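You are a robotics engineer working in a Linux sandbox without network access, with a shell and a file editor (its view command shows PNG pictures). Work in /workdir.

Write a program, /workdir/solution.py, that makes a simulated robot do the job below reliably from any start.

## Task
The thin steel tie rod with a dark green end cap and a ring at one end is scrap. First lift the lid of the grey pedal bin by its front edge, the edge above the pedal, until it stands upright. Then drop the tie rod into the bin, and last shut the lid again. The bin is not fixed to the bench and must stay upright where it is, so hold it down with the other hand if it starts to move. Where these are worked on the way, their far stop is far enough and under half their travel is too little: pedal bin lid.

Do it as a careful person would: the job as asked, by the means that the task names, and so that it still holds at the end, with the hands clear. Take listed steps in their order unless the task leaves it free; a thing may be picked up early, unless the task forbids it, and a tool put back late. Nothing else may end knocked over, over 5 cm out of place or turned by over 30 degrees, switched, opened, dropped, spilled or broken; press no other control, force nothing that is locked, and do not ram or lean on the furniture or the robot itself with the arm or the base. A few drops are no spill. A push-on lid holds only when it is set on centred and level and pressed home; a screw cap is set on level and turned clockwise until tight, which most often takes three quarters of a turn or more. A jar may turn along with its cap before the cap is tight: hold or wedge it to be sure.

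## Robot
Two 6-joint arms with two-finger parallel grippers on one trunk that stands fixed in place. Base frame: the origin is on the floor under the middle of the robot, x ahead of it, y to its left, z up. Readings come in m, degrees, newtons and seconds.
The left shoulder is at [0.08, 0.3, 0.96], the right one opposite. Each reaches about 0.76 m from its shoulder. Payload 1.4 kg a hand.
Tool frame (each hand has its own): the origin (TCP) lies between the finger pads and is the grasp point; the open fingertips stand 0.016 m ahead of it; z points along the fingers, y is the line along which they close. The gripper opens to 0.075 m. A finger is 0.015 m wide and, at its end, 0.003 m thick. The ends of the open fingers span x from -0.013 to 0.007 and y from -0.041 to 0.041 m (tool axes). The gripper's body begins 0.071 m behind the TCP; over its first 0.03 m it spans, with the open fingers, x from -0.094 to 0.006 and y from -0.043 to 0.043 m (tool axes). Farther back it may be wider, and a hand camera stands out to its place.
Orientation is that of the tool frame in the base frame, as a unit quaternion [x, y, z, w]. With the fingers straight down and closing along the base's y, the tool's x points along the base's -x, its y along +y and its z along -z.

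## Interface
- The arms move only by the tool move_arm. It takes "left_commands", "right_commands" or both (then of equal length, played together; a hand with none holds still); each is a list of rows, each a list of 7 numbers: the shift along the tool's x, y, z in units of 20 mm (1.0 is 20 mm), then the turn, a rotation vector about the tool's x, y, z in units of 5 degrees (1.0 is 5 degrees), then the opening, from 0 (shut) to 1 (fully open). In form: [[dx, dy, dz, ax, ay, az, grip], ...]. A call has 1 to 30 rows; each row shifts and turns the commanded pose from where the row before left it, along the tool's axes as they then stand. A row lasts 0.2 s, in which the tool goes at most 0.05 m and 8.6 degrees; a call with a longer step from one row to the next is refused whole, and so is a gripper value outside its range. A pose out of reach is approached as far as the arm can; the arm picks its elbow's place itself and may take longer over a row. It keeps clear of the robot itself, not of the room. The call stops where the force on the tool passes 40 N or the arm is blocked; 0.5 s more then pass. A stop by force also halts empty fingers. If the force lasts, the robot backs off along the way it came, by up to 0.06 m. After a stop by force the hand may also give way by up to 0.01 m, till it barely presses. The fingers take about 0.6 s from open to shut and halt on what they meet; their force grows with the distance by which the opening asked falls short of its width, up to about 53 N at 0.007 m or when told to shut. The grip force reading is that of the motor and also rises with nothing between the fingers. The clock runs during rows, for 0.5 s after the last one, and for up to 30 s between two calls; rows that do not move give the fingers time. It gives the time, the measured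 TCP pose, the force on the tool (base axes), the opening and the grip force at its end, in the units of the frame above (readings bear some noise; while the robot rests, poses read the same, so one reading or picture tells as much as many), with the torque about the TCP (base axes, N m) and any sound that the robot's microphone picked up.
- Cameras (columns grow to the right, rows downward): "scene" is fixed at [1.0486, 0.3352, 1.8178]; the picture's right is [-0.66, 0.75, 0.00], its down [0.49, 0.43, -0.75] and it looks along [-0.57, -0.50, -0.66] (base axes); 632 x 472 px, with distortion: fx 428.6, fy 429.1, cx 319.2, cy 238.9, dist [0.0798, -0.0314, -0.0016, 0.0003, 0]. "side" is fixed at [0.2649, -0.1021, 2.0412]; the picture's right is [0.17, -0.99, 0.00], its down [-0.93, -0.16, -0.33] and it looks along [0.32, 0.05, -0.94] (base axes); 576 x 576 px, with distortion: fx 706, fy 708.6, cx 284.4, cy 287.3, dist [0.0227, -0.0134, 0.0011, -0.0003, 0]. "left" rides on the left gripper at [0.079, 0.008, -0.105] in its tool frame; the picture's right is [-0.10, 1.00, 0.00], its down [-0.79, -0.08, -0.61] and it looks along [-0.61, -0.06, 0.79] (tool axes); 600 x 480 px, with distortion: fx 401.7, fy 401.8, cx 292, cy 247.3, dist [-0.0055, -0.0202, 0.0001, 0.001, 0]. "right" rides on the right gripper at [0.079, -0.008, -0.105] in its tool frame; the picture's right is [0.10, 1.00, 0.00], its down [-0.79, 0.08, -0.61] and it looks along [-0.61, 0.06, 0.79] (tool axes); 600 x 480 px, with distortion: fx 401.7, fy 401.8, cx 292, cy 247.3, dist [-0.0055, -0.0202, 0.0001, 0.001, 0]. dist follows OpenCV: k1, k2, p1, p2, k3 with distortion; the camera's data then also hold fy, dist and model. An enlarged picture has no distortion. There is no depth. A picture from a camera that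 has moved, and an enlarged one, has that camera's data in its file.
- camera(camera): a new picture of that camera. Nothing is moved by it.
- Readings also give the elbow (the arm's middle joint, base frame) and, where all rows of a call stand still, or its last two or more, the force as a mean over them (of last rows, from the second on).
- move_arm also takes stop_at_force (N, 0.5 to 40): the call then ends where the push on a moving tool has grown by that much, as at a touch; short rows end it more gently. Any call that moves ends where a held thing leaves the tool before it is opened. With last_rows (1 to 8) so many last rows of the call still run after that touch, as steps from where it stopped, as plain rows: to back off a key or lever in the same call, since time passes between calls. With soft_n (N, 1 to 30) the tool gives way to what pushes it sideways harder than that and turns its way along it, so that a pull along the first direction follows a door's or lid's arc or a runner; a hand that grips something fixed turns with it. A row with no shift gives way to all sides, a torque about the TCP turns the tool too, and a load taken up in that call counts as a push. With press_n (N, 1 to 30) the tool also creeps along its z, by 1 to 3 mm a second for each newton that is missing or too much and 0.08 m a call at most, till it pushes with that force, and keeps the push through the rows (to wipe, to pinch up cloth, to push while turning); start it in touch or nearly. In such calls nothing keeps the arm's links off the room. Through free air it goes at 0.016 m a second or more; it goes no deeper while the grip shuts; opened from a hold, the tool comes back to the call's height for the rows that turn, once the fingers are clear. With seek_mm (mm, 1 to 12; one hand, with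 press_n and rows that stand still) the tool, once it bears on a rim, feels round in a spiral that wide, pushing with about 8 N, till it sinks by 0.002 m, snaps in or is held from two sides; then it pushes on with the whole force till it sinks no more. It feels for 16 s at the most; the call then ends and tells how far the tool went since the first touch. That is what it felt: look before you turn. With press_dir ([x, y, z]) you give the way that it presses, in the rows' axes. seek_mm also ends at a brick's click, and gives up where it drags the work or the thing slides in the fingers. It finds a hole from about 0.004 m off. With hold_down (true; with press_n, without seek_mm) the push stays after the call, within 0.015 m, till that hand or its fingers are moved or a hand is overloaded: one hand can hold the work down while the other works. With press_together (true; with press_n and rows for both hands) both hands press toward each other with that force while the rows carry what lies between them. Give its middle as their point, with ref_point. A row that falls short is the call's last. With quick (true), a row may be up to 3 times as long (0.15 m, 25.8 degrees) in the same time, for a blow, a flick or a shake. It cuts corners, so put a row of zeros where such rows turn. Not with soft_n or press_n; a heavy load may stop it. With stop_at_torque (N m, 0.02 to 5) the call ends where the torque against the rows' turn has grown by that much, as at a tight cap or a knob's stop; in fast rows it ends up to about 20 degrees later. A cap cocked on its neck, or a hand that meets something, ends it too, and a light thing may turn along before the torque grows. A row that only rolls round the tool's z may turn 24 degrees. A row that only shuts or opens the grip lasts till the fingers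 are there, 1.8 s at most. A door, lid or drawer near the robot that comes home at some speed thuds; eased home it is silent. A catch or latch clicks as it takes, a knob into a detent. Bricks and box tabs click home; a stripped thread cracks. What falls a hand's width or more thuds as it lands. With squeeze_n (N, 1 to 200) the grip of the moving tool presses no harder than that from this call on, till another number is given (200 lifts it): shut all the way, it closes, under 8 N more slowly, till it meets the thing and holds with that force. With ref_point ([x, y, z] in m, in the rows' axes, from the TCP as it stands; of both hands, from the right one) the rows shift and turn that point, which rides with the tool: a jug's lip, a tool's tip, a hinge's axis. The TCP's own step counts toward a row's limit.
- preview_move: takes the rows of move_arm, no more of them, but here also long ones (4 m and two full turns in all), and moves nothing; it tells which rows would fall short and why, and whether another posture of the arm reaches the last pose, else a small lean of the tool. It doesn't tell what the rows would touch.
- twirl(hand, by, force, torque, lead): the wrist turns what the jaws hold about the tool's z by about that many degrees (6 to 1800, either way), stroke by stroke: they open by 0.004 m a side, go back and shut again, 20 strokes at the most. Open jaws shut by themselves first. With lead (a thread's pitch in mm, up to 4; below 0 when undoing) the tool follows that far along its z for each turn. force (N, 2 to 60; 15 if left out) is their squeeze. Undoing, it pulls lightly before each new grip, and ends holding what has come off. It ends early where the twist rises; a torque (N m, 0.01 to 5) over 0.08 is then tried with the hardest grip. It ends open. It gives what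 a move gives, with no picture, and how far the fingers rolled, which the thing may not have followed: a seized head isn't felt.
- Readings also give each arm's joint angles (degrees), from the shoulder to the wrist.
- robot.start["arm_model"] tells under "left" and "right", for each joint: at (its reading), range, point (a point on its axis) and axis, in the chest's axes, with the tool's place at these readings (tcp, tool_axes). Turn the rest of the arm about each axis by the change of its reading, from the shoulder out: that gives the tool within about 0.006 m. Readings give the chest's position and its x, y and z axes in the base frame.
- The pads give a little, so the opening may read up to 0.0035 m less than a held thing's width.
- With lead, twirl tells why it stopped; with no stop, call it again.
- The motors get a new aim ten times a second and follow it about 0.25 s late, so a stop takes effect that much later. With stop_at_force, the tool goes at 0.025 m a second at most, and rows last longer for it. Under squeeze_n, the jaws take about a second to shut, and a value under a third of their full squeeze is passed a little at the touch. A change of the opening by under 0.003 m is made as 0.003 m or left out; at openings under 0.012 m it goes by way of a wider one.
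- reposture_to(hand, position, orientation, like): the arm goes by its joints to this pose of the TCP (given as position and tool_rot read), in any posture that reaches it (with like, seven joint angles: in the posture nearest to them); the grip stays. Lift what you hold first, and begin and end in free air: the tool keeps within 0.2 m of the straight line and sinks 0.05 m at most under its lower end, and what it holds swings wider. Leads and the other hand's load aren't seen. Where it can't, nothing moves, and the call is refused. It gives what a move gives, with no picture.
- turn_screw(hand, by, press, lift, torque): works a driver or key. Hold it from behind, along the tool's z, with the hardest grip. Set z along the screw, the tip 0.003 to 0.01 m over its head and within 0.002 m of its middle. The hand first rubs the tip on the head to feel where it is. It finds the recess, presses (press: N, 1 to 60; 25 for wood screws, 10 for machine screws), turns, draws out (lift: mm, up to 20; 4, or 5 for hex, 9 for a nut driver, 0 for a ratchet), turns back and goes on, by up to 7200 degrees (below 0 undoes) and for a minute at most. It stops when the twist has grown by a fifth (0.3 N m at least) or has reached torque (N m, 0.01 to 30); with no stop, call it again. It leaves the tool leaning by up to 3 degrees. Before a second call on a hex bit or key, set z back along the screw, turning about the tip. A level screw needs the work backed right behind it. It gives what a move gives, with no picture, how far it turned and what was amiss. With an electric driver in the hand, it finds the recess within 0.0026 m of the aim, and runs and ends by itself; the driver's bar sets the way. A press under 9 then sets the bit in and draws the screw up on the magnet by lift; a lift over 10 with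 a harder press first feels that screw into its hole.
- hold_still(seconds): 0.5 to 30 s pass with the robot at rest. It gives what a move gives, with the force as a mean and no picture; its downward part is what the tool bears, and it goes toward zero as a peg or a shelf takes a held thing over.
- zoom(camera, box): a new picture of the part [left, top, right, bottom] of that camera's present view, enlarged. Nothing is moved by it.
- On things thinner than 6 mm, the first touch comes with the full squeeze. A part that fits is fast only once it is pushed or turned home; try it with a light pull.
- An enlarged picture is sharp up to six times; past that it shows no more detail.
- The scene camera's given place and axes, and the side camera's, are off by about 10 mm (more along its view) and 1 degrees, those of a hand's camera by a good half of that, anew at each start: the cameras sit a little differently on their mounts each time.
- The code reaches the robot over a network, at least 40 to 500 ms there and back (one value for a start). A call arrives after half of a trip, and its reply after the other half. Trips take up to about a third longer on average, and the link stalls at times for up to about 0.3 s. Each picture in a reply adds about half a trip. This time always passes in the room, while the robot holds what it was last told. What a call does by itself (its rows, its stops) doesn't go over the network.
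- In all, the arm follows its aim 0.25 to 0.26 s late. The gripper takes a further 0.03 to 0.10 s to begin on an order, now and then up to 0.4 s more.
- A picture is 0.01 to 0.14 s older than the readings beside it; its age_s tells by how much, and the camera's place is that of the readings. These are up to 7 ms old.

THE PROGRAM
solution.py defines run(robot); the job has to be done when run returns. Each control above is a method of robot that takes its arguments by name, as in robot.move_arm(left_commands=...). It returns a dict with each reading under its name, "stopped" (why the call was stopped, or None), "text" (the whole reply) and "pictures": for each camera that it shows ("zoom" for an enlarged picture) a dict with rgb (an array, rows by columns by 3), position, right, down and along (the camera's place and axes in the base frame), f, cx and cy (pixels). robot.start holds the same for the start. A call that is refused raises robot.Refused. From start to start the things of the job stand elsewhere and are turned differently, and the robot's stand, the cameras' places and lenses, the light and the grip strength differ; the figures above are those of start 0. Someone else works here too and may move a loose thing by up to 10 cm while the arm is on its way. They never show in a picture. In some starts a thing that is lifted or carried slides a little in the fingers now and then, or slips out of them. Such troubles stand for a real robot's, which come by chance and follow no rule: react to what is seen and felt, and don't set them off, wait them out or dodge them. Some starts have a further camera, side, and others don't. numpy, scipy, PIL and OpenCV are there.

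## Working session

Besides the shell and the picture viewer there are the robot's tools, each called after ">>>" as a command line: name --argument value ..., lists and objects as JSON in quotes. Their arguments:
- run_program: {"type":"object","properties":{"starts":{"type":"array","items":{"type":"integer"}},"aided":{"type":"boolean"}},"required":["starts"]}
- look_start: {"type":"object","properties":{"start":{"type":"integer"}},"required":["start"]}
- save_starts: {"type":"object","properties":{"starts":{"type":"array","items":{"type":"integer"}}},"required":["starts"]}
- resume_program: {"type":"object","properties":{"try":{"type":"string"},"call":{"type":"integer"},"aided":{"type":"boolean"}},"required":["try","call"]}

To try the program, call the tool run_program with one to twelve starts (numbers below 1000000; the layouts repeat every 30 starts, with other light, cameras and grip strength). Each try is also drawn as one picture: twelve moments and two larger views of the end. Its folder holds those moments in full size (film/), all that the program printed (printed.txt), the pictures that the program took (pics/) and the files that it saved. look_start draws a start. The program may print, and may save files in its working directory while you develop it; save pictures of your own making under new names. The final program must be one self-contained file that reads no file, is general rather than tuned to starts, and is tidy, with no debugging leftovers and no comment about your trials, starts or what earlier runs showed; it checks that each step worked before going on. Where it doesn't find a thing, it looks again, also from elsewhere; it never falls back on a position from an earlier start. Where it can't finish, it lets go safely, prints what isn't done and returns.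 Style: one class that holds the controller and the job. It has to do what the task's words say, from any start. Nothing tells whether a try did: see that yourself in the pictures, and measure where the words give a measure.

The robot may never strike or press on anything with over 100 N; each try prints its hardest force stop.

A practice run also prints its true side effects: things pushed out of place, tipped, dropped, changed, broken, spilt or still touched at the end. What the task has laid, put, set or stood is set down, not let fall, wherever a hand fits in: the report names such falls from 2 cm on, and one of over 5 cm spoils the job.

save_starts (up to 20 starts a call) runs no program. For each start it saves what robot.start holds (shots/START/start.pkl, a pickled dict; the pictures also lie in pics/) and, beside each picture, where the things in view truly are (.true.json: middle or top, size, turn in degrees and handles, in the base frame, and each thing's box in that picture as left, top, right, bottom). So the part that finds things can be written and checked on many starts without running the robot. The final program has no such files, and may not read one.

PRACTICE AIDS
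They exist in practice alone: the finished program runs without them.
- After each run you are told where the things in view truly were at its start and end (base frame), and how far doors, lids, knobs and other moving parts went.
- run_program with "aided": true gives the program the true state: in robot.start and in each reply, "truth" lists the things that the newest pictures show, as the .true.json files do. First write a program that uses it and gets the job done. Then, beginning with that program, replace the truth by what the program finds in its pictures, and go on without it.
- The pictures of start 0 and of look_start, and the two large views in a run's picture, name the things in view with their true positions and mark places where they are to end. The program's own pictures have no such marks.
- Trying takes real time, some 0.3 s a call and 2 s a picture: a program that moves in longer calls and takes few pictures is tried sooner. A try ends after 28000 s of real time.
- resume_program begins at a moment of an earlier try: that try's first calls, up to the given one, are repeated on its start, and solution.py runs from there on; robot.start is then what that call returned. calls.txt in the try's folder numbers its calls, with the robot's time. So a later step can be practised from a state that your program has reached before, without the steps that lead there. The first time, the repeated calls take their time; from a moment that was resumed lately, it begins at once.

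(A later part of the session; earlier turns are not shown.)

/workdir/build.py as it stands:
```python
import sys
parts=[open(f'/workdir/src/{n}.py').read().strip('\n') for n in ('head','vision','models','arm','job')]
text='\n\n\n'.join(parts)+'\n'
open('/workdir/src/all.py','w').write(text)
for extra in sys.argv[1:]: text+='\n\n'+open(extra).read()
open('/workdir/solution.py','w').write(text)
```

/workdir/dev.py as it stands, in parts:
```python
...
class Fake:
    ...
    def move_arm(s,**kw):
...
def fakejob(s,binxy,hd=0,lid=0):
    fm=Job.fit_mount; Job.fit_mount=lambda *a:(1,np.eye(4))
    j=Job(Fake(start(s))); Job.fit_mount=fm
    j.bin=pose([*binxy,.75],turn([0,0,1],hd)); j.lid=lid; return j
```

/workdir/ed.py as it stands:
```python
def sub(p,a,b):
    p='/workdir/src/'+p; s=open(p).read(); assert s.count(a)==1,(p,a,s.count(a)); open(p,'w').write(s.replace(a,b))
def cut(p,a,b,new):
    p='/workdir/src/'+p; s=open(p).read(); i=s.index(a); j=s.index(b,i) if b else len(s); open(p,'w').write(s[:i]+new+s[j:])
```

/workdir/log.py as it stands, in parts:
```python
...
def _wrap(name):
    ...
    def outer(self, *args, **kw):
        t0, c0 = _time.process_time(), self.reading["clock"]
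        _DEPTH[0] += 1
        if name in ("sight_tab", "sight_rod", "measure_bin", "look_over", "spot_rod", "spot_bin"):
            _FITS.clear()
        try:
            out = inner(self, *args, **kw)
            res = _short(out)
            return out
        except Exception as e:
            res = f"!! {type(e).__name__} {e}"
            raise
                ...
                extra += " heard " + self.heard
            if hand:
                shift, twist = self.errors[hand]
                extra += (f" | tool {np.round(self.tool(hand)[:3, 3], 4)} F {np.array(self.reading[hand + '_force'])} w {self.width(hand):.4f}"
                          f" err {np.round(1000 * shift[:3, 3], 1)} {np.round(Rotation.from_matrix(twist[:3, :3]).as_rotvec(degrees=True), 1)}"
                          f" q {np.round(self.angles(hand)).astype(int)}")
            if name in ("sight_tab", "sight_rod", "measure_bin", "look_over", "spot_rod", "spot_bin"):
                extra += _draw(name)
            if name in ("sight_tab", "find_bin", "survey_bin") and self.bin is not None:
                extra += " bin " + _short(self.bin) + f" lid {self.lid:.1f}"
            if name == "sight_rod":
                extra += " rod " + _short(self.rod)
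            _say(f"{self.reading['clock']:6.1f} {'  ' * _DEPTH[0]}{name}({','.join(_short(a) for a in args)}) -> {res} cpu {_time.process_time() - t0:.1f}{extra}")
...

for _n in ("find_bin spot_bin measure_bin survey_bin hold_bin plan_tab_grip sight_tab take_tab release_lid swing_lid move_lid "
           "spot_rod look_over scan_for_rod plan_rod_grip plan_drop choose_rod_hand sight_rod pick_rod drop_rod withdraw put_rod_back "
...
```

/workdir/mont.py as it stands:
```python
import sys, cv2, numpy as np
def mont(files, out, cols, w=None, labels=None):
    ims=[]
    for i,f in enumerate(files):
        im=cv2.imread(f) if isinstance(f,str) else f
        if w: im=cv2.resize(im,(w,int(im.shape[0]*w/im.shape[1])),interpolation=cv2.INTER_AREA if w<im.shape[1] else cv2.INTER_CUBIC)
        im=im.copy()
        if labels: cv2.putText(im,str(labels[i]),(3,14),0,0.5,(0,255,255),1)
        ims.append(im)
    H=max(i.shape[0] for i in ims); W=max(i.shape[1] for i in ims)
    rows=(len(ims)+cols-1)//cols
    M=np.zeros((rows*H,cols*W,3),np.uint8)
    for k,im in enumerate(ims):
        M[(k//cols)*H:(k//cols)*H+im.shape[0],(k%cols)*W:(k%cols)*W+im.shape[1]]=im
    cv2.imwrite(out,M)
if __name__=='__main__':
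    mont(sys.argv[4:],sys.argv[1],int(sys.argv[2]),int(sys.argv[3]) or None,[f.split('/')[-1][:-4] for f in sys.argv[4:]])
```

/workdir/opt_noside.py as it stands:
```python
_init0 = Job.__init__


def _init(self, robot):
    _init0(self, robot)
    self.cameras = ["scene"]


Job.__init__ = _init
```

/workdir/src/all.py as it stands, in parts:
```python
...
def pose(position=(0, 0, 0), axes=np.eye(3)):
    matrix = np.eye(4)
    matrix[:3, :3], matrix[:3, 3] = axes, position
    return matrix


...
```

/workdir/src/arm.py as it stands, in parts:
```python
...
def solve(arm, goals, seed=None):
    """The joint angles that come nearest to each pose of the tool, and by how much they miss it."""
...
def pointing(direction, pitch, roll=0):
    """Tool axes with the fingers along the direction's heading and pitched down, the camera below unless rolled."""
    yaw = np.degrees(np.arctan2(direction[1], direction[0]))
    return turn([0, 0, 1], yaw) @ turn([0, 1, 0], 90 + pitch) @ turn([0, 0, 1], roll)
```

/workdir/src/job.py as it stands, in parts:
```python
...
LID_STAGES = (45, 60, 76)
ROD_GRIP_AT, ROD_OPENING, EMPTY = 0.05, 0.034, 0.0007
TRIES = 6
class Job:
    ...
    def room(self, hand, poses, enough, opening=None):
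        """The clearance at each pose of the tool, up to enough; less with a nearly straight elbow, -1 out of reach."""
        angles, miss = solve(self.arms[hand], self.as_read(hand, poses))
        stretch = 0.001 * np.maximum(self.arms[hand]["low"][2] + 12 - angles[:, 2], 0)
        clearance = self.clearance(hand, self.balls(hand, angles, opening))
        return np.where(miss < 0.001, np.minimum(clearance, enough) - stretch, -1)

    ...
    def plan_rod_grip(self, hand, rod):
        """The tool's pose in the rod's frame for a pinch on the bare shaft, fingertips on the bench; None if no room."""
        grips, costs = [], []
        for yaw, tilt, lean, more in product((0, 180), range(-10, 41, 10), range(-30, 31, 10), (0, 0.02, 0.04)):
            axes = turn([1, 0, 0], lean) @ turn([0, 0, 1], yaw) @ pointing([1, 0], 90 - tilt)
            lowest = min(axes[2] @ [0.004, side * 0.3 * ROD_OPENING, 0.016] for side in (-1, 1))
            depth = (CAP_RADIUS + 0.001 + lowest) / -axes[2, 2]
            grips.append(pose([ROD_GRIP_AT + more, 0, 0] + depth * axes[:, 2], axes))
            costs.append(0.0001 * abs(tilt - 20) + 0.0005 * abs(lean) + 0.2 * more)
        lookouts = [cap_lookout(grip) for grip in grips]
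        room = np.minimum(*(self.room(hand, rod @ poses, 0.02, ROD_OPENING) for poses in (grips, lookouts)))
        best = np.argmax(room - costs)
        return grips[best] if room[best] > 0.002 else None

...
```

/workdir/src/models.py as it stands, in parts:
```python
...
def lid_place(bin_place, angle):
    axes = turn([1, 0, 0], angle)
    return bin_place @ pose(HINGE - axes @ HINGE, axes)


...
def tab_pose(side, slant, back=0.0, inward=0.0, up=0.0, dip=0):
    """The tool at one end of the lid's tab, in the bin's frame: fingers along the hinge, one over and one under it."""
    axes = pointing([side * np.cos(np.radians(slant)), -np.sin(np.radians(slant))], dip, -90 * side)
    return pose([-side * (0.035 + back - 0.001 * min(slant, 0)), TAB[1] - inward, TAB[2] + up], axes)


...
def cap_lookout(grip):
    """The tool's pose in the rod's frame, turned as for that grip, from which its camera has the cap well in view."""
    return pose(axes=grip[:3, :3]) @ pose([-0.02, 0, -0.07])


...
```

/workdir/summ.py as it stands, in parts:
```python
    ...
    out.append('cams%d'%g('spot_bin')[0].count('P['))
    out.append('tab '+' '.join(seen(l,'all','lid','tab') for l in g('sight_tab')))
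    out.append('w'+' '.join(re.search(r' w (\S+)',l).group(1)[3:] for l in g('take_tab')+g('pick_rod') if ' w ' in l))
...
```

```bash
cd /workdir && cat > t33.py <<'E'
from dev import *
for s,b in ((0,(.6,-.2)),(1,(.55,-.15))):
    j=fakejob(s,b,lid=93); 
    j.lid_hand='right'; j.robot.T['right']=lid_place(j.bin,93)@tab_pose(1,0); j.robot.move_arm(right_commands=[[0]*7]); j.reading=j.robot.r
    print(b,j.arms['left']['low'])
    for dy in (0.06,0.02,0,-.02,-.03,-.04,-.05,-.06,-.08):
        row=[]
        for dx in (-.09,-.06,-.03,0,.03,.06,.09):
            rod=pose([b[0]-.055+dx,b[1]+.243+dy,.764])
            g=j.plan_rod_grip('left',rod)
            if g is None: row.append('     --       '); continue
            lean=np.degrees(np.arctan2(g[1,2],-g[2,2])); tilt=np.degrees(np.arcsin(g[0,2]))
            row.append(f"{g[0,3]*1000:3.0f} t{tilt:3.0f} l{lean:3.0f}{'c' if g[0,0]<0 else 'f'}")
        print(f'{dy:5.2f}',*row,sep=' | ')
    rod=pose([b[0]-.055,b[1]+.243,.764])
    for tilt in (10,20,30,40):
        g=pose([.05,0,0],pointing([1,0],90-tilt)); P=np.array([rod@g,rod@cap_lookout(g)])
        print(tilt,j.room('left',P,.1,ROD_OPENING),solve(j.arms['left'],P)[0][:,2:4].ravel())
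E
python3 t33.py
```

```text
(0.6, -0.2) [-143.      -83.       27.7703  -83.        7.     -113.    ]
 0.06 |  49 t 20 l  0c |  49 t 20 l  0c |  49 t 20 l  0c |  50 t 30 l  0c |  50 t 30 l  0c |  50 t 40 l  0c |  48 t 40 l-20c
 0.02 |  49 t 20 l  0c |  49 t 20 l  0c |  49 t 20 l  0c |  50 t 30 l  0c |  50 t 40 l  0c |  49 t 40 l-10c |  47 t 40 l-30c
 0.00 |  49 t 20 l  0c |  49 t 20 l  0c |  50 t 30 l  0c |  50 t 30 l  0c |  50 t 40 l  0c |  49 t 40 l-10c |  47 t 40 l-30c
-0.02 |  49 t 20 l  0c |  50 t 40 l  0c |  48 t 20 l-20c |  48 t 30 l-20c |  48 t 30 l-20c |  48 t 40 l-20c |  47 t 40 l-30c
-0.03 |  49 t 20 l  0c |  49 t 40 l-10c |  48 t 20 l-20c |  48 t 30 l-20c |  48 t 30 l-20c |  47 t 40 l-30c |  47 t 40 l-30c
-0.04 |  50 t 30 l  0c |  49 t 40 l-10c |      --        |  48 t 20 l-30c |  47 t 30 l-30c |  47 t 40 l-30c |      --       
-0.05 |  50 t 30 l  0c |  49 t 40 l-10c |      --        |      --        |      --        |  47 t 40 l-30c |      --       
-0.06 |  50 t 30 l  0c |      --        |      --        |      --        |      --        |      --        |      --       
-0.08 |  50 t 40 l  0c |      --        |      --        |      --        |      --        |      --        |      --       
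10 [-1. -1.] [27.7703 55.7743 27.7703 67.881 ]
20 [-1.      0.0438] [27.7703 51.9708 40.2956 58.6196]
30 [0.0226 0.0485] [41.7537 38.931  70.4362 34.5502]
40 [0.0226 0.0569] [65.1708 16.0234 89.4942 14.7995]
(0.55, -0.15) [-143.      -83.       27.7478  -83.        7.     -113.    ]
 0.06 |  49 t 20 l  0c |  49 t 20 l  0c |  49 t 20 l  0c |  49 t 20 l  0c |  49 t 20 l  0c |  50 t 30 l  0c |  50 t 30 l  0c
 0.02 |  49 t 20 l  0c |  49 t 20 l  0c |  49 t 20 l  0c |  49 t 20 l  0c |  49 t 20 l  0c |  50 t 30 l  0c |  50 t 40 l  0c
 0.00 |  49 t 20 l  0c |  49 t 20 l  0c |  49 t 20 l  0c |  49 t 20 l  0c |  49 t 20 l  0c |  50 t 30 l  0c |  50 t 40 l  0c
-0.02 |  49 t 20 l  0c |  50 t 40 l  0c |  48 t 20 l-20c |  48 t 20 l-20c |  48 t 20 l-20c |  48 t 20 l-20c |  50 t 40 l  0c
-0.03 |  49 t 20 l  0c |  49 t 40 l-10c |  48 t 20 l-20c |  48 t 20 l-20c |  48 t 20 l-20c |  90 t 40 l  0c |  48 t 30 l-20c
-0.04 |  50 t 30 l  0c |  49 t 40 l-10c |      --        |      --        |  88 t 20 l-30c |  89 t 40 l-10c |  48 t 30 l-20c
-0.05 |  50 t 30 l  0c |  49 t 40 l-10c |      --        |      --        |      --        |  67 t 30 l-30c |  48 t 30 l-20c
-0.06 |  50 t 30 l  0c |      --        |      --        |      --        |      --        |  87 t 30 l-30c |  47 t 30 l-30c
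-0.08 |  50 t 40 l  0c |      --        |      --        |      --        |      --        |      --        |  47 t 30 l-30c
10 [0.0131 0.0427] [30.2894 63.9892 53.7656 61.08  ]
20 [0.0226 0.0438] [61.7037 38.8176 78.3411 40.8287]
30 [0.0226 0.0485] [79.6538 19.5874 96.5067 22.9383]
40 [0.0226 0.0569] [ 93.3171   1.2502 111.5549   5.1504]
```

```bash
cd /workdir && cat > e3.py <<'E'
from ed import *
sub('job.py','EMPTY = 0.05, 0.034','EMPTY = 0.045, 0.034')
sub('job.py','range(-30, 31, 10), (0, 0.02, 0.04)):','range(-30, 31, 10), (0, 0.015, 0.03)):')
E
python3 e3.py && sed -i 's/if name in ("sight_tab", "sight_rod", "measure_bin"/if name in ("sight_bin", "sight_rod", "measure_bin"/; s/if name in ("sight_tab", "find_bin"/if name in ("sight_bin", "find_bin"/; s/plan_tab_grip sight_tab take_tab/plan_tab_grip sight_bin take_tab/' log.py && sed -i "s/g('sight_tab')/g('sight_bin')/" summ.py && python3 build.py log.py opt_noside.py
```

```text
(no output)
```

>>> run_program --starts '[39,41,42,43,44,45,46,47]'

```text
start 39: the program ran to its end; ended at 139 s after 63 calls; force stops 0; side effects: none; picture: runs/013_start39/film.png
truly, at the start (base frame, m): pedal bin lid middle [0.6, -0.199, 1.113], turned to -0.0 degrees (shut 0.0, open 94.0); handle tie rod middle [0.572, 0.043, 0.764], turned -90.0 degrees; pedal bin middle [0.6, -0.2, 0.922], turned -180.0 degrees; tie rod end cap middle [0.545, 0.043, 0.764], slid to 0.0002 (shut 0.0, open 0.08); pedal middle [0.6, -0.05, 0.789], turned to -0.0 degrees (shut 0.0, open 6.0); wok handle middle [0.822, 0.33, 0.811], turned -74.0 degrees; nut middle [0.828, 0.245, 0.815], turned 16.0 degrees
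truly, at the end (base frame, m): pedal bin lid middle [0.598, -0.203, 1.113], turned to -0.0 degrees (shut 0.0, open 94.0); handle tie rod middle [0.6, -0.215, 0.788], turned -136.0 degrees; pedal bin middle [0.598, -0.204, 0.922], turned 178.0 degrees; tie rod end cap middle [0.581, -0.195, 0.788], slid to -0.0 (shut 0.0, open 0.08); pedal middle [0.604, -0.054, 0.789], turned to -0.0 degrees (shut 0.0, open 6.0); wok handle middle [0.822, 0.33, 0.811], turned -74.0 degrees
truly, parts that move: pedal bin lid turns from 0 (shut) to 94 (open) degrees: -0 at the start, -0 to 92.9 on the way, -0 at the end; tie rod end cap slides from 0 (shut) to 80 (open) mm: 0.2 at the start, -0 to 1 on the way, -0 at the end; pedal turns from 0 (shut) to 6 (open) degrees: -0 at the start, -0 to -0 on the way, -0 at the end
The tie rod is in the bin and the lid is shut.

start 41: the program ran to its end; ended at 135 s after 62 calls; force stops 0; side effects: none; picture: runs/013_start41/film.png
truly, at the start (base frame, m): pedal bin lid middle [0.6, -0.149, 1.113], turned to -0.0 degrees (shut 0.0, open 94.0); handle tie rod middle [0.572, 0.093, 0.764], turned -90.0 degrees; pedal bin middle [0.6, -0.15, 0.922], turned -180.0 degrees; tie rod end cap middle [0.545, 0.093, 0.764], slid to 0.0002 (shut 0.0, open 0.08); pedal middle [0.6, 0.0, 0.789], turned to -0.0 degrees (shut 0.0, open 6.0); eye bolt middle [0.789, -0.238, 0.77], turned -90.0 degrees; eye bolt middle [0.788, -0.188, 0.796], turned -90.0 degrees; eye bolt middle [0.78, -0.155, 0.791], turned -90.0 degrees; wok handle middle [0.822, 0.38, 0.811], turned -74.0 degrees; eye bolt middle [0.801, -0.138, 0.77], turned -90.0 degrees
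truly, at the end (base frame, m): pedal bin lid middle [0.602, -0.154, 1.113], turned to -0.0 degrees (shut 0.0, open 94.0); handle tie rod middle [0.634, -0.178, 0.788], turned -136.0 degrees; pedal bin middle [0.602, -0.155, 0.922], turned -178.0 degrees; tie rod end cap middle [0.625, -0.168, 0.788], slid to 0.0145 (shut 0.0, open 0.08); pedal middle [0.597, -0.005, 0.789], turned to -0.0 degrees (shut 0.0, open 6.0); nut middle [0.828, 0.295, 0.815], turned 16.0 degrees; wok handle middle [0.822, 0.38, 0.811], turned -74.0 degrees
truly, parts that move: pedal bin lid turns from 0 (shut) to 94 (open) degrees: -0 at the start, -0 to 89.9 on the way, -0 at the end; tie rod end cap slides from 0 (shut) to 80 (open) mm: 0.2 at the start, 0 to 14.5 on the way, 14.5 at the end; pedal turns from 0 (shut) to 6 (open) degrees: -0 at the start, -0 to -0 on the way, -0 at the end
The tie rod is in the bin and the lid is shut.

start 42: the program ran to its end; ended at 141 s after 74 calls; force stops 1, the hardest at 40 N; side effects: none; picture: runs/013_start42/film.png
truly, at the start (base frame, m): pedal bin lid middle [0.6, -0.199, 1.113], turned to -0.0 degrees (shut 0.0, open 94.0); handle tie rod middle [0.572, 0.043, 0.764], turned -90.0 degrees; pedal bin middle [0.6, -0.2, 0.922], turned -180.0 degrees; tie rod end cap middle [0.545, 0.043, 0.764], slid to 0.0002 (shut 0.0, open 0.08); pedal middle [0.6, -0.05, 0.789], turned to -0.0 degrees (shut 0.0, open 6.0); wok handle middle [0.822, 0.33, 0.811], turned -74.0 degrees
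truly, at the end (base frame, m): pedal bin lid middle [0.601, -0.199, 1.113], turned to -0.0 degrees (shut 0.0, open 94.0); handle tie rod middle [0.632, -0.227, 0.788], turned -144.0 degrees; pedal bin middle [0.601, -0.2, 0.922], turned 180.0 degrees; tie rod end cap middle [0.62, -0.211, 0.788], slid to 0.0074 (shut 0.0, open 0.08); pedal middle [0.602, -0.05, 0.789], turned to -0.0 degrees (shut 0.0, open 6.0); wok handle middle [0.822, 0.33, 0.811], turned -74.0 degrees; nut middle [0.828, 0.245, 0.815], turned 16.0 degrees
truly, parts that move: pedal bin lid turns from 0 (shut) to 94 (open) degrees: -0 at the start, -0 to 92.8 on the way, -0 at the end; tie rod end cap slides from 0 (shut) to 80 (open) mm: 0.2 at the start, -0 to 7.7 on the way, 7.4 at the end; pedal turns from 0 (shut) to 6 (open) degrees: -0 at the start, -0 to -0 on the way, -0 at the end
discard_rod: the left hand was stopped: stopped in row 1 (left hand): the force on the tool passed its limit at 40 N (the readings are from after the stop); the commanded pose is now the measured one
The tie rod is in the bin and the lid is shut.

start 43: the program ran to its end; ended at 123 s after 63 calls; force stops 0; side effects: none; picture: runs/013_start43/film.png
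truly, at the start (base frame, m): pedal bin lid middle [0.55, -0.149, 1.113], turned to -0.0 degrees (shut 0.0, open 94.0); handle tie rod middle [0.522, 0.093, 0.764], turned -90.0 degrees; pedal bin middle [0.55, -0.15, 0.922], turned -180.0 degrees; tie rod end cap middle [0.495, 0.093, 0.764], slid to 0.0002 (shut 0.0, open 0.08); pedal middle [0.55, 0.0, 0.789], turned to -0.0 degrees (shut 0.0, open 6.0); wok handle middle [0.772, 0.38, 0.811], turned -74.0 degrees
truly, at the end (base frame, m): pedal bin lid middle [0.55, -0.149, 1.113], turned to -0.0 degrees (shut 0.0, open 94.0); handle tie rod middle [0.574, -0.173, 0.791], turned -165.0 degrees; pedal bin middle [0.55, -0.15, 0.922], turned 180.0 degrees; tie rod end cap middle [0.573, -0.168, 0.79], slid to 0.0219 (shut 0.0, open 0.08); pedal middle [0.55, 0.0, 0.789], turned to -0.0 degrees (shut 0.0, open 6.0); nut middle [0.778, 0.295, 0.815], turned 16.0 degrees; wok handle middle [0.772, 0.38, 0.811], turned -74.0 degrees; screw middle [0.813, 0.299, 0.818], turned 15.0 degrees
truly, parts that move: pedal bin lid turns from 0 (shut) to 94 (open) degrees: -0 at the start, -0 to 92.8 on the way, -0 at the end; tie rod end cap slides from 0 (shut) to 80 (open) mm: 0.2 at the start, -0 to 21.9 on the way, 21.9 at the end; pedal turns from 0 (shut) to 6 (open) degrees: -0 at the start, -0 to -0 on the way, -0 at the end
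The tie rod is in the bin and the lid is shut.

start 44: the program ran to its end; ended at 144 s after 66 calls; force stops 0; side effects: none; picture: runs/013_start44/film.png
truly, at the start (base frame, m): pedal bin lid middle [0.6, -0.149, 1.113], turned to -0.0 degrees (shut 0.0, open 94.0); handle tie rod middle [0.572, 0.093, 0.764], turned -90.0 degrees; pedal bin middle [0.6, -0.15, 0.922], turned -180.0 degrees; tie rod end cap middle [0.545, 0.093, 0.764], slid to 0.0002 (shut 0.0, open 0.08); pedal middle [0.6, 0.0, 0.789], turned to -0.0 degrees (shut 0.0, open 6.0); eye bolt middle [0.789, -0.238, 0.77], turned -90.0 degrees; eye bolt middle [0.788, -0.188, 0.796], turned -90.0 degrees; eye bolt middle [0.78, -0.155, 0.791], turned -90.0 degrees; eye bolt middle [0.807, -0.205, 0.77], turned -90.0 degrees; wok handle middle [0.822, 0.38, 0.811], turned -74.0 degrees; eye bolt middle [0.801, -0.138, 0.77], turned -90.0 degrees
truly, at the end (base frame, m): pedal bin lid middle [0.6, -0.149, 1.113], turned to -0.0 degrees (shut 0.0, open 94.0); handle tie rod middle [0.617, -0.174, 0.792], turned -160.0 degrees; pedal bin middle [0.6, -0.15, 0.922], turned 180.0 degrees; pedal middle [0.601, 0.0, 0.789], turned to -0.0 degrees (shut 0.0, open 6.0); tie rod end cap middle [0.615, -0.169, 0.79], slid to 0.0216 (shut 0.0, open 0.08); nut middle [0.828, 0.295, 0.815], turned 16.0 degrees; wok handle middle [0.822, 0.38, 0.811], turned -74.0 degrees
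truly, parts that move: pedal bin lid turns from 0 (shut) to 94 (open) degrees: -0 at the start, -0 to 91.6 on the way, -0 at the end; tie rod end cap slides from 0 (shut) to 80 (open) mm: 0.2 at the start, 0 to 21.6 on the way, 21.6 at the end; pedal turns from 0 (shut) to 6 (open) degrees: -0 at the start, -0 to -0 on the way, -0 at the end
The tie rod is in the bin and the lid is shut.

start 45: the program ran to its end; ended at 141 s after 61 calls; force stops 0; side effects: none; picture: runs/013_start45/film.png
truly, at the start (base frame, m): pedal bin lid middle [0.55, -0.149, 1.113], turned to -0.0 degrees (shut 0.0, open 94.0); handle tie rod middle [0.522, 0.093, 0.764], turned -90.0 degrees; pedal bin middle [0.55, -0.15, 0.922], turned -180.0 degrees; tie rod end cap middle [0.495, 0.093, 0.764], slid to 0.0002 (shut 0.0, open 0.08); pedal middle [0.55, 0.0, 0.789], turned to -0.0 degrees (shut 0.0, open 6.0); wok handle middle [0.772, 0.38, 0.811], turned -74.0 degrees
truly, at the end (base frame, m): pedal bin lid middle [0.55, -0.149, 1.113], turned to -0.0 degrees (shut 0.0, open 94.0); handle tie rod middle [0.559, -0.179, 0.791], turned 176.0 degrees; pedal bin middle [0.55, -0.15, 0.922], turned 180.0 degrees; tie rod end cap middle [0.559, -0.174, 0.79], slid to 0.0221 (shut 0.0, open 0.08); pedal middle [0.551, 0.0, 0.789], turned to -0.0 degrees (shut 0.0, open 6.0); nut middle [0.778, 0.295, 0.815], turned 16.0 degrees; wok handle middle [0.772, 0.38, 0.811], turned -74.0 degrees; nut middle [0.796, 0.295, 0.803], turned 16.0 degrees; screw middle [0.813, 0.299, 0.818], turned 15.0 degrees
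truly, parts that move: pedal bin lid turns from 0 (shut) to 94 (open) degrees: -0 at the start, -0 to 92.7 on the way, -0 at the end; tie rod end cap slides from 0 (shut) to 80 (open) mm: 0.2 at the start, -0 to 22.1 on the way, 22.1 at the end; pedal turns from 0 (shut) to 6 (open) degrees: -0 at the start, -0 to -0 on the way, -0 at the end
The tie rod is in the bin and the lid is shut.

start 46: the program ran to its end; ended at 152 s after 68 calls; force stops 0; side effects: none; picture: runs/013_start46/film.png
truly, at the start (base frame, m): pedal bin lid middle [0.6, -0.149, 1.113], turned to -0.0 degrees (shut 0.0, open 94.0); handle tie rod middle [0.572, 0.093, 0.764], turned -90.0 degrees; pedal bin middle [0.6, -0.15, 0.922], turned -180.0 degrees; tie rod end cap middle [0.545, 0.093, 0.764], slid to 0.0002 (shut 0.0, open 0.08); pedal middle [0.6, 0.0, 0.789], turned to -0.0 degrees (shut 0.0, open 6.0); eye bolt middle [0.789, -0.238, 0.77], turned -90.0 degrees; eye bolt middle [0.807, -0.205, 0.77], turned -90.0 degrees; wok handle middle [0.822, 0.38, 0.811], turned -74.0 degrees
truly, at the end (base frame, m): pedal bin lid middle [0.6, -0.149, 1.113], turned to -0.0 degrees (shut 0.0, open 94.0); handle tie rod middle [0.625, -0.185, 0.788], turned -125.0 degrees; pedal bin middle [0.6, -0.15, 0.922], turned 180.0 degrees; tie rod end cap middle [0.609, -0.174, 0.788], slid to 0.0074 (shut 0.0, open 0.08); pedal middle [0.6, 0.0, 0.789], turned to -0.0 degrees (shut 0.0, open 6.0); nut middle [0.828, 0.295, 0.815], turned 16.0 degrees; wok handle middle [0.822, 0.38, 0.811], turned -74.0 degrees
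truly, parts that move: pedal bin lid turns from 0 (shut) to 94 (open) degrees: -0 at the start, -0 to 93.8 on the way, -0 at the end; tie rod end cap slides from 0 (shut) to 80 (open) mm: 0.2 at the start, -0 to 7.5 on the way, 7.4 at the end; pedal turns from 0 (shut) to 6 (open) degrees: -0 at the start, -0 to -0 on the way, -0 at the end
The tie rod is in the bin and the lid is shut.

start 47: the program ran to its end; ended at 139 s after 62 calls; force stops 0; side effects: none; picture: runs/013_start47/film.png
truly, at the start (base frame, m): pedal bin lid middle [0.6, -0.149, 1.113], turned to -0.0 degrees (shut 0.0, open 94.0); handle tie rod middle [0.572, 0.093, 0.764], turned -90.0 degrees; pedal bin middle [0.6, -0.15, 0.922], turned -180.0 degrees; tie rod end cap middle [0.545, 0.093, 0.764], slid to 0.0002 (shut 0.0, open 0.08); pedal middle [0.6, 0.0, 0.789], turned to -0.0 degrees (shut 0.0, open 6.0); eye bolt middle [0.789, -0.238, 0.77], turned -90.0 degrees; eye bolt middle [0.788, -0.188, 0.796], turned -90.0 degrees; eye bolt middle [0.78, -0.155, 0.791], turned -90.0 degrees; eye bolt middle [0.807, -0.205, 0.77], turned -90.0 degrees; eye bolt middle [0.801, -0.138, 0.77], turned -90.0 degrees
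truly, at the end (base frame, m): pedal bin lid middle [0.6, -0.149, 1.113], turned to -0.0 degrees (shut 0.0, open 94.0); handle tie rod middle [0.623, -0.182, 0.788], turned -133.0 degrees; pedal bin middle [0.6, -0.15, 0.922], turned 180.0 degrees; tie rod end cap middle [0.617, -0.176, 0.788], slid to 0.0178 (shut 0.0, open 0.08); pedal middle [0.6, 0.0, 0.789], turned to -0.0 degrees (shut 0.0, open 6.0); nut middle [0.828, 0.295, 0.815], turned 16.0 degrees; wok handle middle [0.822, 0.38, 0.811], turned -74.0 degrees
truly, parts that move: pedal bin lid turns from 0 (shut) to 94 (open) degrees: -0 at the start, -0 to 92.9 on the way, -0 at the end; tie rod end cap slides from 0 (shut) to 80 (open) mm: 0.2 at the start, 0 to 17.8 on the way, 17.8 at the end; pedal turns from 0 (shut) to 6 (open) degrees: -0 at the start, -0 to -0 on the way, -0 at the end
The tie rod is in the bin and the lid is shut.
```

```bash
cd /workdir && python3 summ.py 013; for s in 42; do echo == $s; grep -E "look_over|sight_bin\(left|sight_rod|settle\(left|press|set_opening\(left|pick_rod|plan_rod_grip" runs/013_start$s/log.txt | sed -e 's/cpu [0-9.]* //' | cut -c1-260 | head -19; done; ls runs/013_start42/pics | grep png; grep -n "" runs/013_start42/calls.txt | sed -n 30,46p | cut -c1-200
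```

```text
39 | cams1 | tab 88/85/90 88/87/88 66/47/92 62/-/- | w050 027 | lid 0.29 42.8 58.0 75 93.6 77.6 60.5 45.2 0.36 0.44 | minall 73 | Fmax 13 | rod 66/71/54 43/37/39 | dz -6 F4 q57 | 
41 | cams1 | tab 89/87/85 88/85/84 78/60/76 73/-/- | w050 027 | lid 0.00 41.2 57.9 73.0 90.5 74.1 57.7 42.5 0.10 0.03 | minall 79 | Fmax 14 | rod 72/65/76 48/40/44 | dz 5 F6 q58 | 
42 | cams1 | tab 83/70/83 85/84/81 76/43/95 69/-/- 70/-/- | w048 321 027 | lid 0.21 42.6 59 75.2 92.2 76.1 60.6 45.3 0.31 0.20 | minall 81 | Fmax 9 | rod 61/58/58 48/37/45 50/27/62 | dz 36 F7 q23 | dz 8 F2 q36 | ERR3
43 | cams1 | tab 89/87/83 87/88/80 79/67/67 67/-/- | w050 027 | lid -0.6 42.8 58.7 75.5 None 76.5 60.6 45.9 -0.3 0.58 | minall 75 | Fmax 9 | rod 71/72/63 47/43/46 | dz 4 F5 q62 | 
44 | cams1 | tab 73/70/56 78/78/61 59/33/86 64/-/- 74/-/- | w048 027 | lid 0.13 41.7 57.0 74.5 91.0 75.7 58.9 44.6 0.30 0.21 | minall 80 | Fmax 12 | rod 27/23/34 47/45/55 48/39/52 | dz 3 F5 q34 | 
45 | cams1 | tab 88/87/85 87/87/78 82/70/77 71/-/- | w049 027 | lid -0.0 43.4 58.2 75.5 92.8 75.0 59.6 45.3 0.84 0.44 | minall 75 | Fmax 7 | rod 67/73/59 48/37/49 | dz 3 F4 q61 | 
46 | cams0 | tab 86/85/87 85/85/73 80/68/73 70/-/- | w048 028 | lid -0.0 41.9 59.1 76.1 94.1 77.4 60.9 44.9 0.19 0.00 | minall 79 | Fmax 7 | rod 66/70/52 49/33/52 | dz 3 F4 q55 | 
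47 | cams1 | tab 86/84/85 86/84/80 79/64/76 69/-/- | w048 027 | lid -0.0 42.1 58.8 74.7 92.6 75.9 59.7 44.6 -0.0 -0.0 | minall 81 | Fmax 9 | rod 63/57/60 45/29/47 | dz 2 F5 q61 | 
== 42
  44.3     plan_rod_grip(left,P[0.5408, 0.0491, 0.7699]h-0.6) -> P[0.0445, 0.0, 0.0009]h0.0 | tool [0.4   0.302 0.885] F [-0.3 -0.3  1. ] w 0.0750 err [0. 0. 0.] [0. 0. 0.] q [ 0 27 93 60 90  0]
  49.9       sight_bin(left,[0.4474,0.1015,0.9144],0.012,3,[body,foot,pedal]) -> True | tool [0.444 0.115 0.912] F [-7.   3.7 -2.4] w 0.0750 err [-3.6 13.2 -2.1] [ 2.8  4.7 -2.9] q [27 28 84 48 90 -1] seen all:0.69 body:0.72 foot:0.71 pedal:0.67 skirt:0.65 bin
  49.9     look_over(left,[0.5408,0.04909,0.7699]) -> P[0.5442, 0.0459, 0.7699]h0.6 | tool [0.444 0.115 0.912] F [-7.   3.7 -2.4] w 0.0750 err [-3.6 13.2 -2.1] [ 2.8  4.7 -2.9] q [27 28 84 48 90 -1] seen all:0.48 cap:0.37 eye:0.66 ring:0.48 shaft:0.45
  49.9     plan_rod_grip(left,P[0.5442, 0.0459, 0.7699]h0.6) -> P[0.0445, 0.0, 0.0009]h0.0 | tool [0.444 0.115 0.912] F [-7.   3.7 -2.4] w 0.0750 err [-3.6 13.2 -2.1] [ 2.8  4.7 -2.9] q [27 28 84 48 90 -1]
  54.2     sight_rod(left) -> None | tool [0.525 0.049 0.842] F [-9.1  8.5  0.6] w 0.0341 err [-3.6 13.2 -2.1] [ 2.8  4.7 -2.9] q [ 34  48  71  33 111  27] rod P[0.554, 0.038, 0.7699]h0.6
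  58.2     settle(left,P[0.5845, 0.0383, 0.795]h0.6) -> None | tool [0.588 0.037 0.808] F [-14.6   7.7   0.7] w 0.0341 err [-3.6 13.2 -2.1] [ 2.8  4.7 -2.9] q [ 31  68  42  41 110  25]
  61.6     press(left,3) -> None | tool [0.622 0.03  0.806] F [-29.8  15.8   7.4] w 0.0341 err [-3.6 13.2 -2.1] [ 2.8  4.7 -2.9] q [ 30  78  23  44 110  24]
  62.3     set_opening(left,0) -> !! RuntimeError the left hand was stopped: stopped in row 1 (left hand): the force on the tool passed its limit at 40 N (the readings are from after the stop); the commanded pose is now the measured one | tool [0.611 0.034 0.7
  62.3   pick_rod(left) -> !! RuntimeError the left hand was stopped: stopped in row 1 (left hand): the force on the tool passed its limit at 40 N (the readings are from after the stop); the commanded pose is now the measured one | tool [0.611 0.034 0.78 ] F [
  67.9     plan_rod_grip(left,P[0.5414, 0.0454, 0.7699]h-0.5) -> P[0.0445, 0.0, 0.0009]h0.0 | tool [0.405 0.3   0.887] F [ 7.7  0.1 -0.2] w 0.0748 err [0. 0. 0.] [0. 0. 0.] q [-1 26 94 58 89  0]
  73.4       sight_bin(left,[0.4597,0.1013,0.9356],0.012,3,[body,foot,pedal]) -> True | tool [0.455 0.113 0.933] F [-3.3  2.  -1.7] w 0.0748 err [-4.4 11.8 -2.5] [ 2.7  4.9 -3. ] q [26 28 80 50 89 -2] seen all:0.70 body:0.72 foot:0.73 pedal:0.69 skirt:0.64 bin
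  73.4     look_over(left,[0.5414,0.04543,0.7699]) -> P[0.5421, 0.042, 0.7699]h0.6 | tool [0.455 0.113 0.933] F [-3.3  2.  -1.7] w 0.0748 err [-4.4 11.8 -2.5] [ 2.7  4.9 -3. ] q [26 28 80 50 89 -2] seen all:0.50 cap:0.27 eye:0.75 ring:0.39 shaft:0.62
  73.4     plan_rod_grip(left,P[0.5421, 0.042, 0.7699]h0.6) -> P[0.0445, 0.0, 0.0009]h0.0 | tool [0.455 0.113 0.933] F [-3.3  2.  -1.7] w 0.0748 err [-4.4 11.8 -2.5] [ 2.7  4.9 -3. ] q [26 28 80 50 89 -2]
  77.6     sight_rod(left) -> None | tool [0.53  0.042 0.859] F [-7.8  6.7  0.2] w 0.0343 err [-4.4 11.8 -2.5] [ 2.7  4.9 -3. ] q [ 34  46  71  32 111  27] rod P[0.552, 0.032, 0.7699]h0.6
  81.7     settle(left,P[0.5825, 0.0323, 0.795]h0.6) -> None | tool [0.583 0.033 0.796] F [-4.9  3.4  0.3] w 0.0343 err [-4.4 11.8 -2.5] [ 2.7  4.9 -3. ] q [ 32  65  51  33 111  25]
  85.1     press(left,3) -> None | tool [0.608 0.031 0.778] F [-14.    7.7   2.4] w 0.0343 err [-4.4 11.8 -2.5] [ 2.7  4.9 -3. ] q [ 31  74  36  37 110  24]
  86.1     set_opening(left,0) -> None | tool [0.61  0.031 0.779] F [-4.4  2.   2.1] w 0.0027 err [-4.4 11.8 -2.5] [ 2.7  4.9 -3. ] q [ 30  74  36  36 110  24]
  88.0   pick_rod(left) -> None | tool [0.605 0.035 0.851] F [-10.6   6.   -0.2] w 0.0027 err [-4.4 11.8 -2.5] [ 2.7  4.9 -3. ] q [ 30  70  27  49 110  24]
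  99.0     set_opening(left,0.075) -> None | tool [ 0.571 -0.171  1.25 ] F [ 1.5 -2.7  1.3] w 0.0750 err [-4.4 11.8 -2.5] [ 2.7  4.9 -3. ] q [ 44  52  35 -20  93  -3]
000_left.png
000_right.png
000_scene.png
000_side.png
001_scene.png
002_zoom.png
005_zoom.png
006_right.png
008_right.png
012_right.png
020_zoom.png
022_zoom.png
025_zoom.png
027_zoom.png
028_scene.png
029_zoom.png
031_left.png
032_left.png
035_left.png
046_scene.png
047_zoom.png
050_left.png
051_left.png
053_left.png
073_scene.png
074_zoom.png
075_zoom.png
077_zoom.png
080_zoom.png
082_zoom.png
085_zoom.png
092_zoom.png
30:30 56.5 s move_arm
31:31 57.3 s move_arm
32:32 58.2 s move_arm
33:33 61.6 s move_arm
34:34 62.3 s move_arm
35:35 63.9 s move_arm
36:36 67.9 s move_arm
37:37 67.9 s camera
38:38 68.1 s zoom
39:39 73.4 s move_arm
40:40 73.5 s camera
41:41 74.1 s camera
42:42 77.6 s move_arm
43:43 77.7 s camera
44:44 80.2 s move_arm
45:45 81.0 s move_arm
46:46 81.7 s move_arm
```

```bash
cd /workdir && grep -B3 -A1 "> None cpu.*seen" runs/013_start43/log.txt | grep -E "fbl|measure_bin" | cut -c1-220; head -8 runs/013_start46/log.txt | cut -c1-220; grep -E "spot_rod" runs/013_start44/log.txt | cut -c1-200; ls runs/013_start43/ runs/013_start44 | grep -E "measure|spot_rod" | tr '\n' ' '; ls runs/013_start44/pics runs/013_start46/pics | grep png | tr '\n' ' '
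```

```text
  44.9       measure_bin([66,68,70..]) -> [75.54,False] cpu 0.6 seen all:0.82 band:0.82 body:0.77 foot:0.80 lid:0.77 pedal:0.87 rim:0.82 skirt:0.96 tab:0.80
         fbl trust 0.50 angle 92.9 moved 1.3
  48.4       measure_bin([83,85,87..]) -> None cpu 0.7 seen all:0.79 band:0.90 body:0.78 foot:0.79 hinge:0.66 lid:0.50 pedal:0.84 rim:0.82 skirt:0.98 tab:0.90
   0.0   spot_bin() -> [] cpu 5.8 seen all:0.66 band:0.92 body:0.67 foot:0.68 hinge:0.43 lid:0.73 pedal:0.30 rim:0.88 skirt:0.52 tab:0.54
  10.9   travel(left,P[0.25, 0.3001, 1.04]h-31.0) -> None cpu 0.0 | tool [0.254 0.301 1.043] F [1.3 0.6 2.1] w 0.0750 err [0. 0. 0.] [0. 0. 0.] q [-16 -37 120  67  62 -39]
  15.1   travel(right,P[0.25, -0.2998, 1.04]h30.9) -> None cpu 0.0 | tool [ 0.253 -0.301  1.042] F [ 2.1 -1.3  2.6] w 0.0750 err [0. 0. 0.] [0. 0. 0.] q [-16 -37 120  67  62 -40]
  15.1   spot_bin() -> [P[0.5714, -0.1512, 0.7431]h-0.6] cpu 6.0 seen all:0.78 band:0.94 body:0.69 foot:0.72 hinge:0.50 lid:0.91 pedal:0.86 rim:0.94 skirt:0.65 tab:0.70
  15.1 find_bin() -> None cpu 12.0 bin P[0.5732, -0.1509, 0.7431]h-0.6 lid 0.0
  15.1       plan_tab_grip([left,right],[1,-1]) -> [right,1,4] cpu 0.2
  29.4       travel(right,P[0.3791, -0.0702, 1.1651]h-110.6) -> None cpu 0.4 | tool [ 0.378 -0.071  1.167] F [ 1.  -0.1  2. ] w 0.0750 err [0. 0. 0.] [0. 0. 0.] q [ 61  12  83  45 166 -40]
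         fbl trust 0.83 angle -0.0 moved 0.5
  52.0   spot_rod() -> None cpu 3.3 seen all:0.27 cap:0.23 eye:0.19 ring:0.30 shaft:0.34
 103.3   spot_rod() -> None cpu 1.8 seen all:0.59 cap:0.26 eye:0.66 ring:0.68 shaft:0.76
fit_005_measure_bin.jpg fit_017_measure_bin.jpg fit_020_measure_bin.jpg fit_023_measure_bin.jpg fit_026_measure_bin.jpg fit_030_spot_rod.jpg fit_062_measure_bin.jpg fit_065_measure_bin.jpg fit_068_measure_bin.jpg fit_071_measure_bin.jpg fit_080_measure_bin.jpg fit_005_measure_bin.jpg fit_017_measure_bin.jpg fit_020_measure_bin.jpg fit_023_measure_bin.jpg fit_026_measure_bin.jpg fit_030_spot_rod.jpg fit_063_spot_rod.jpg fit_066_measure_bin.jpg fit_069_measure_bin.jpg fit_072_measure_bin.jpg fit_075_measure_bin.jpg fit_084_measure_bin.jpg 000_left.png 000_right.png 000_scene.png 000_side.png 001_scene.png 002_zoom.png 005_zoom.png 006_right.png 008_right.png 013_right.png 024_zoom.png 026_zoom.png 029_zoom.png 031_zoom.png 032_scene.png 033_zoom.png 034_zoom.png 037_left.png 038_left.png 040_left.png 041_left.png 044_left.png 063_scene.png 064_zoom.png 065_zoom.png 068_zoom.png 070_zoom.png 073_zoom.png 076_zoom.png 083_zoom.png 000_left.png 000_right.png 000_scene.png 000_side.png 001_scene.png 002_zoom.png 006_left.png 007_right.png 008_scene.png 009_zoom.png 012_zoom.png 013_right.png 016_right.png 020_right.png 031_zoom.png 033_zoom.png 036_zoom.png 038_zoom.png 039_scene.png 040_zoom.png 043_left.png 044_left.png 046_left.png 066_scene.png 067_zoom.png 068_zoom.png 070_zoom.png 073_zoom.png 075_zoom.png 078_zoom.png 085_zoom.png 
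```

```bash
cd /workdir && python3 mont.py /tmp/a.png 3 560 runs/013_start43/fit_026_measure_bin.jpg runs/013_start44/pics/033_zoom.png runs/013_start44/pics/034_zoom.png runs/013_start44/pics/032_scene.png runs/013_start46/fit_000_spot_bin.jpg runs/013_start46/pics/009_zoom.png
```

```text
(no output)
```

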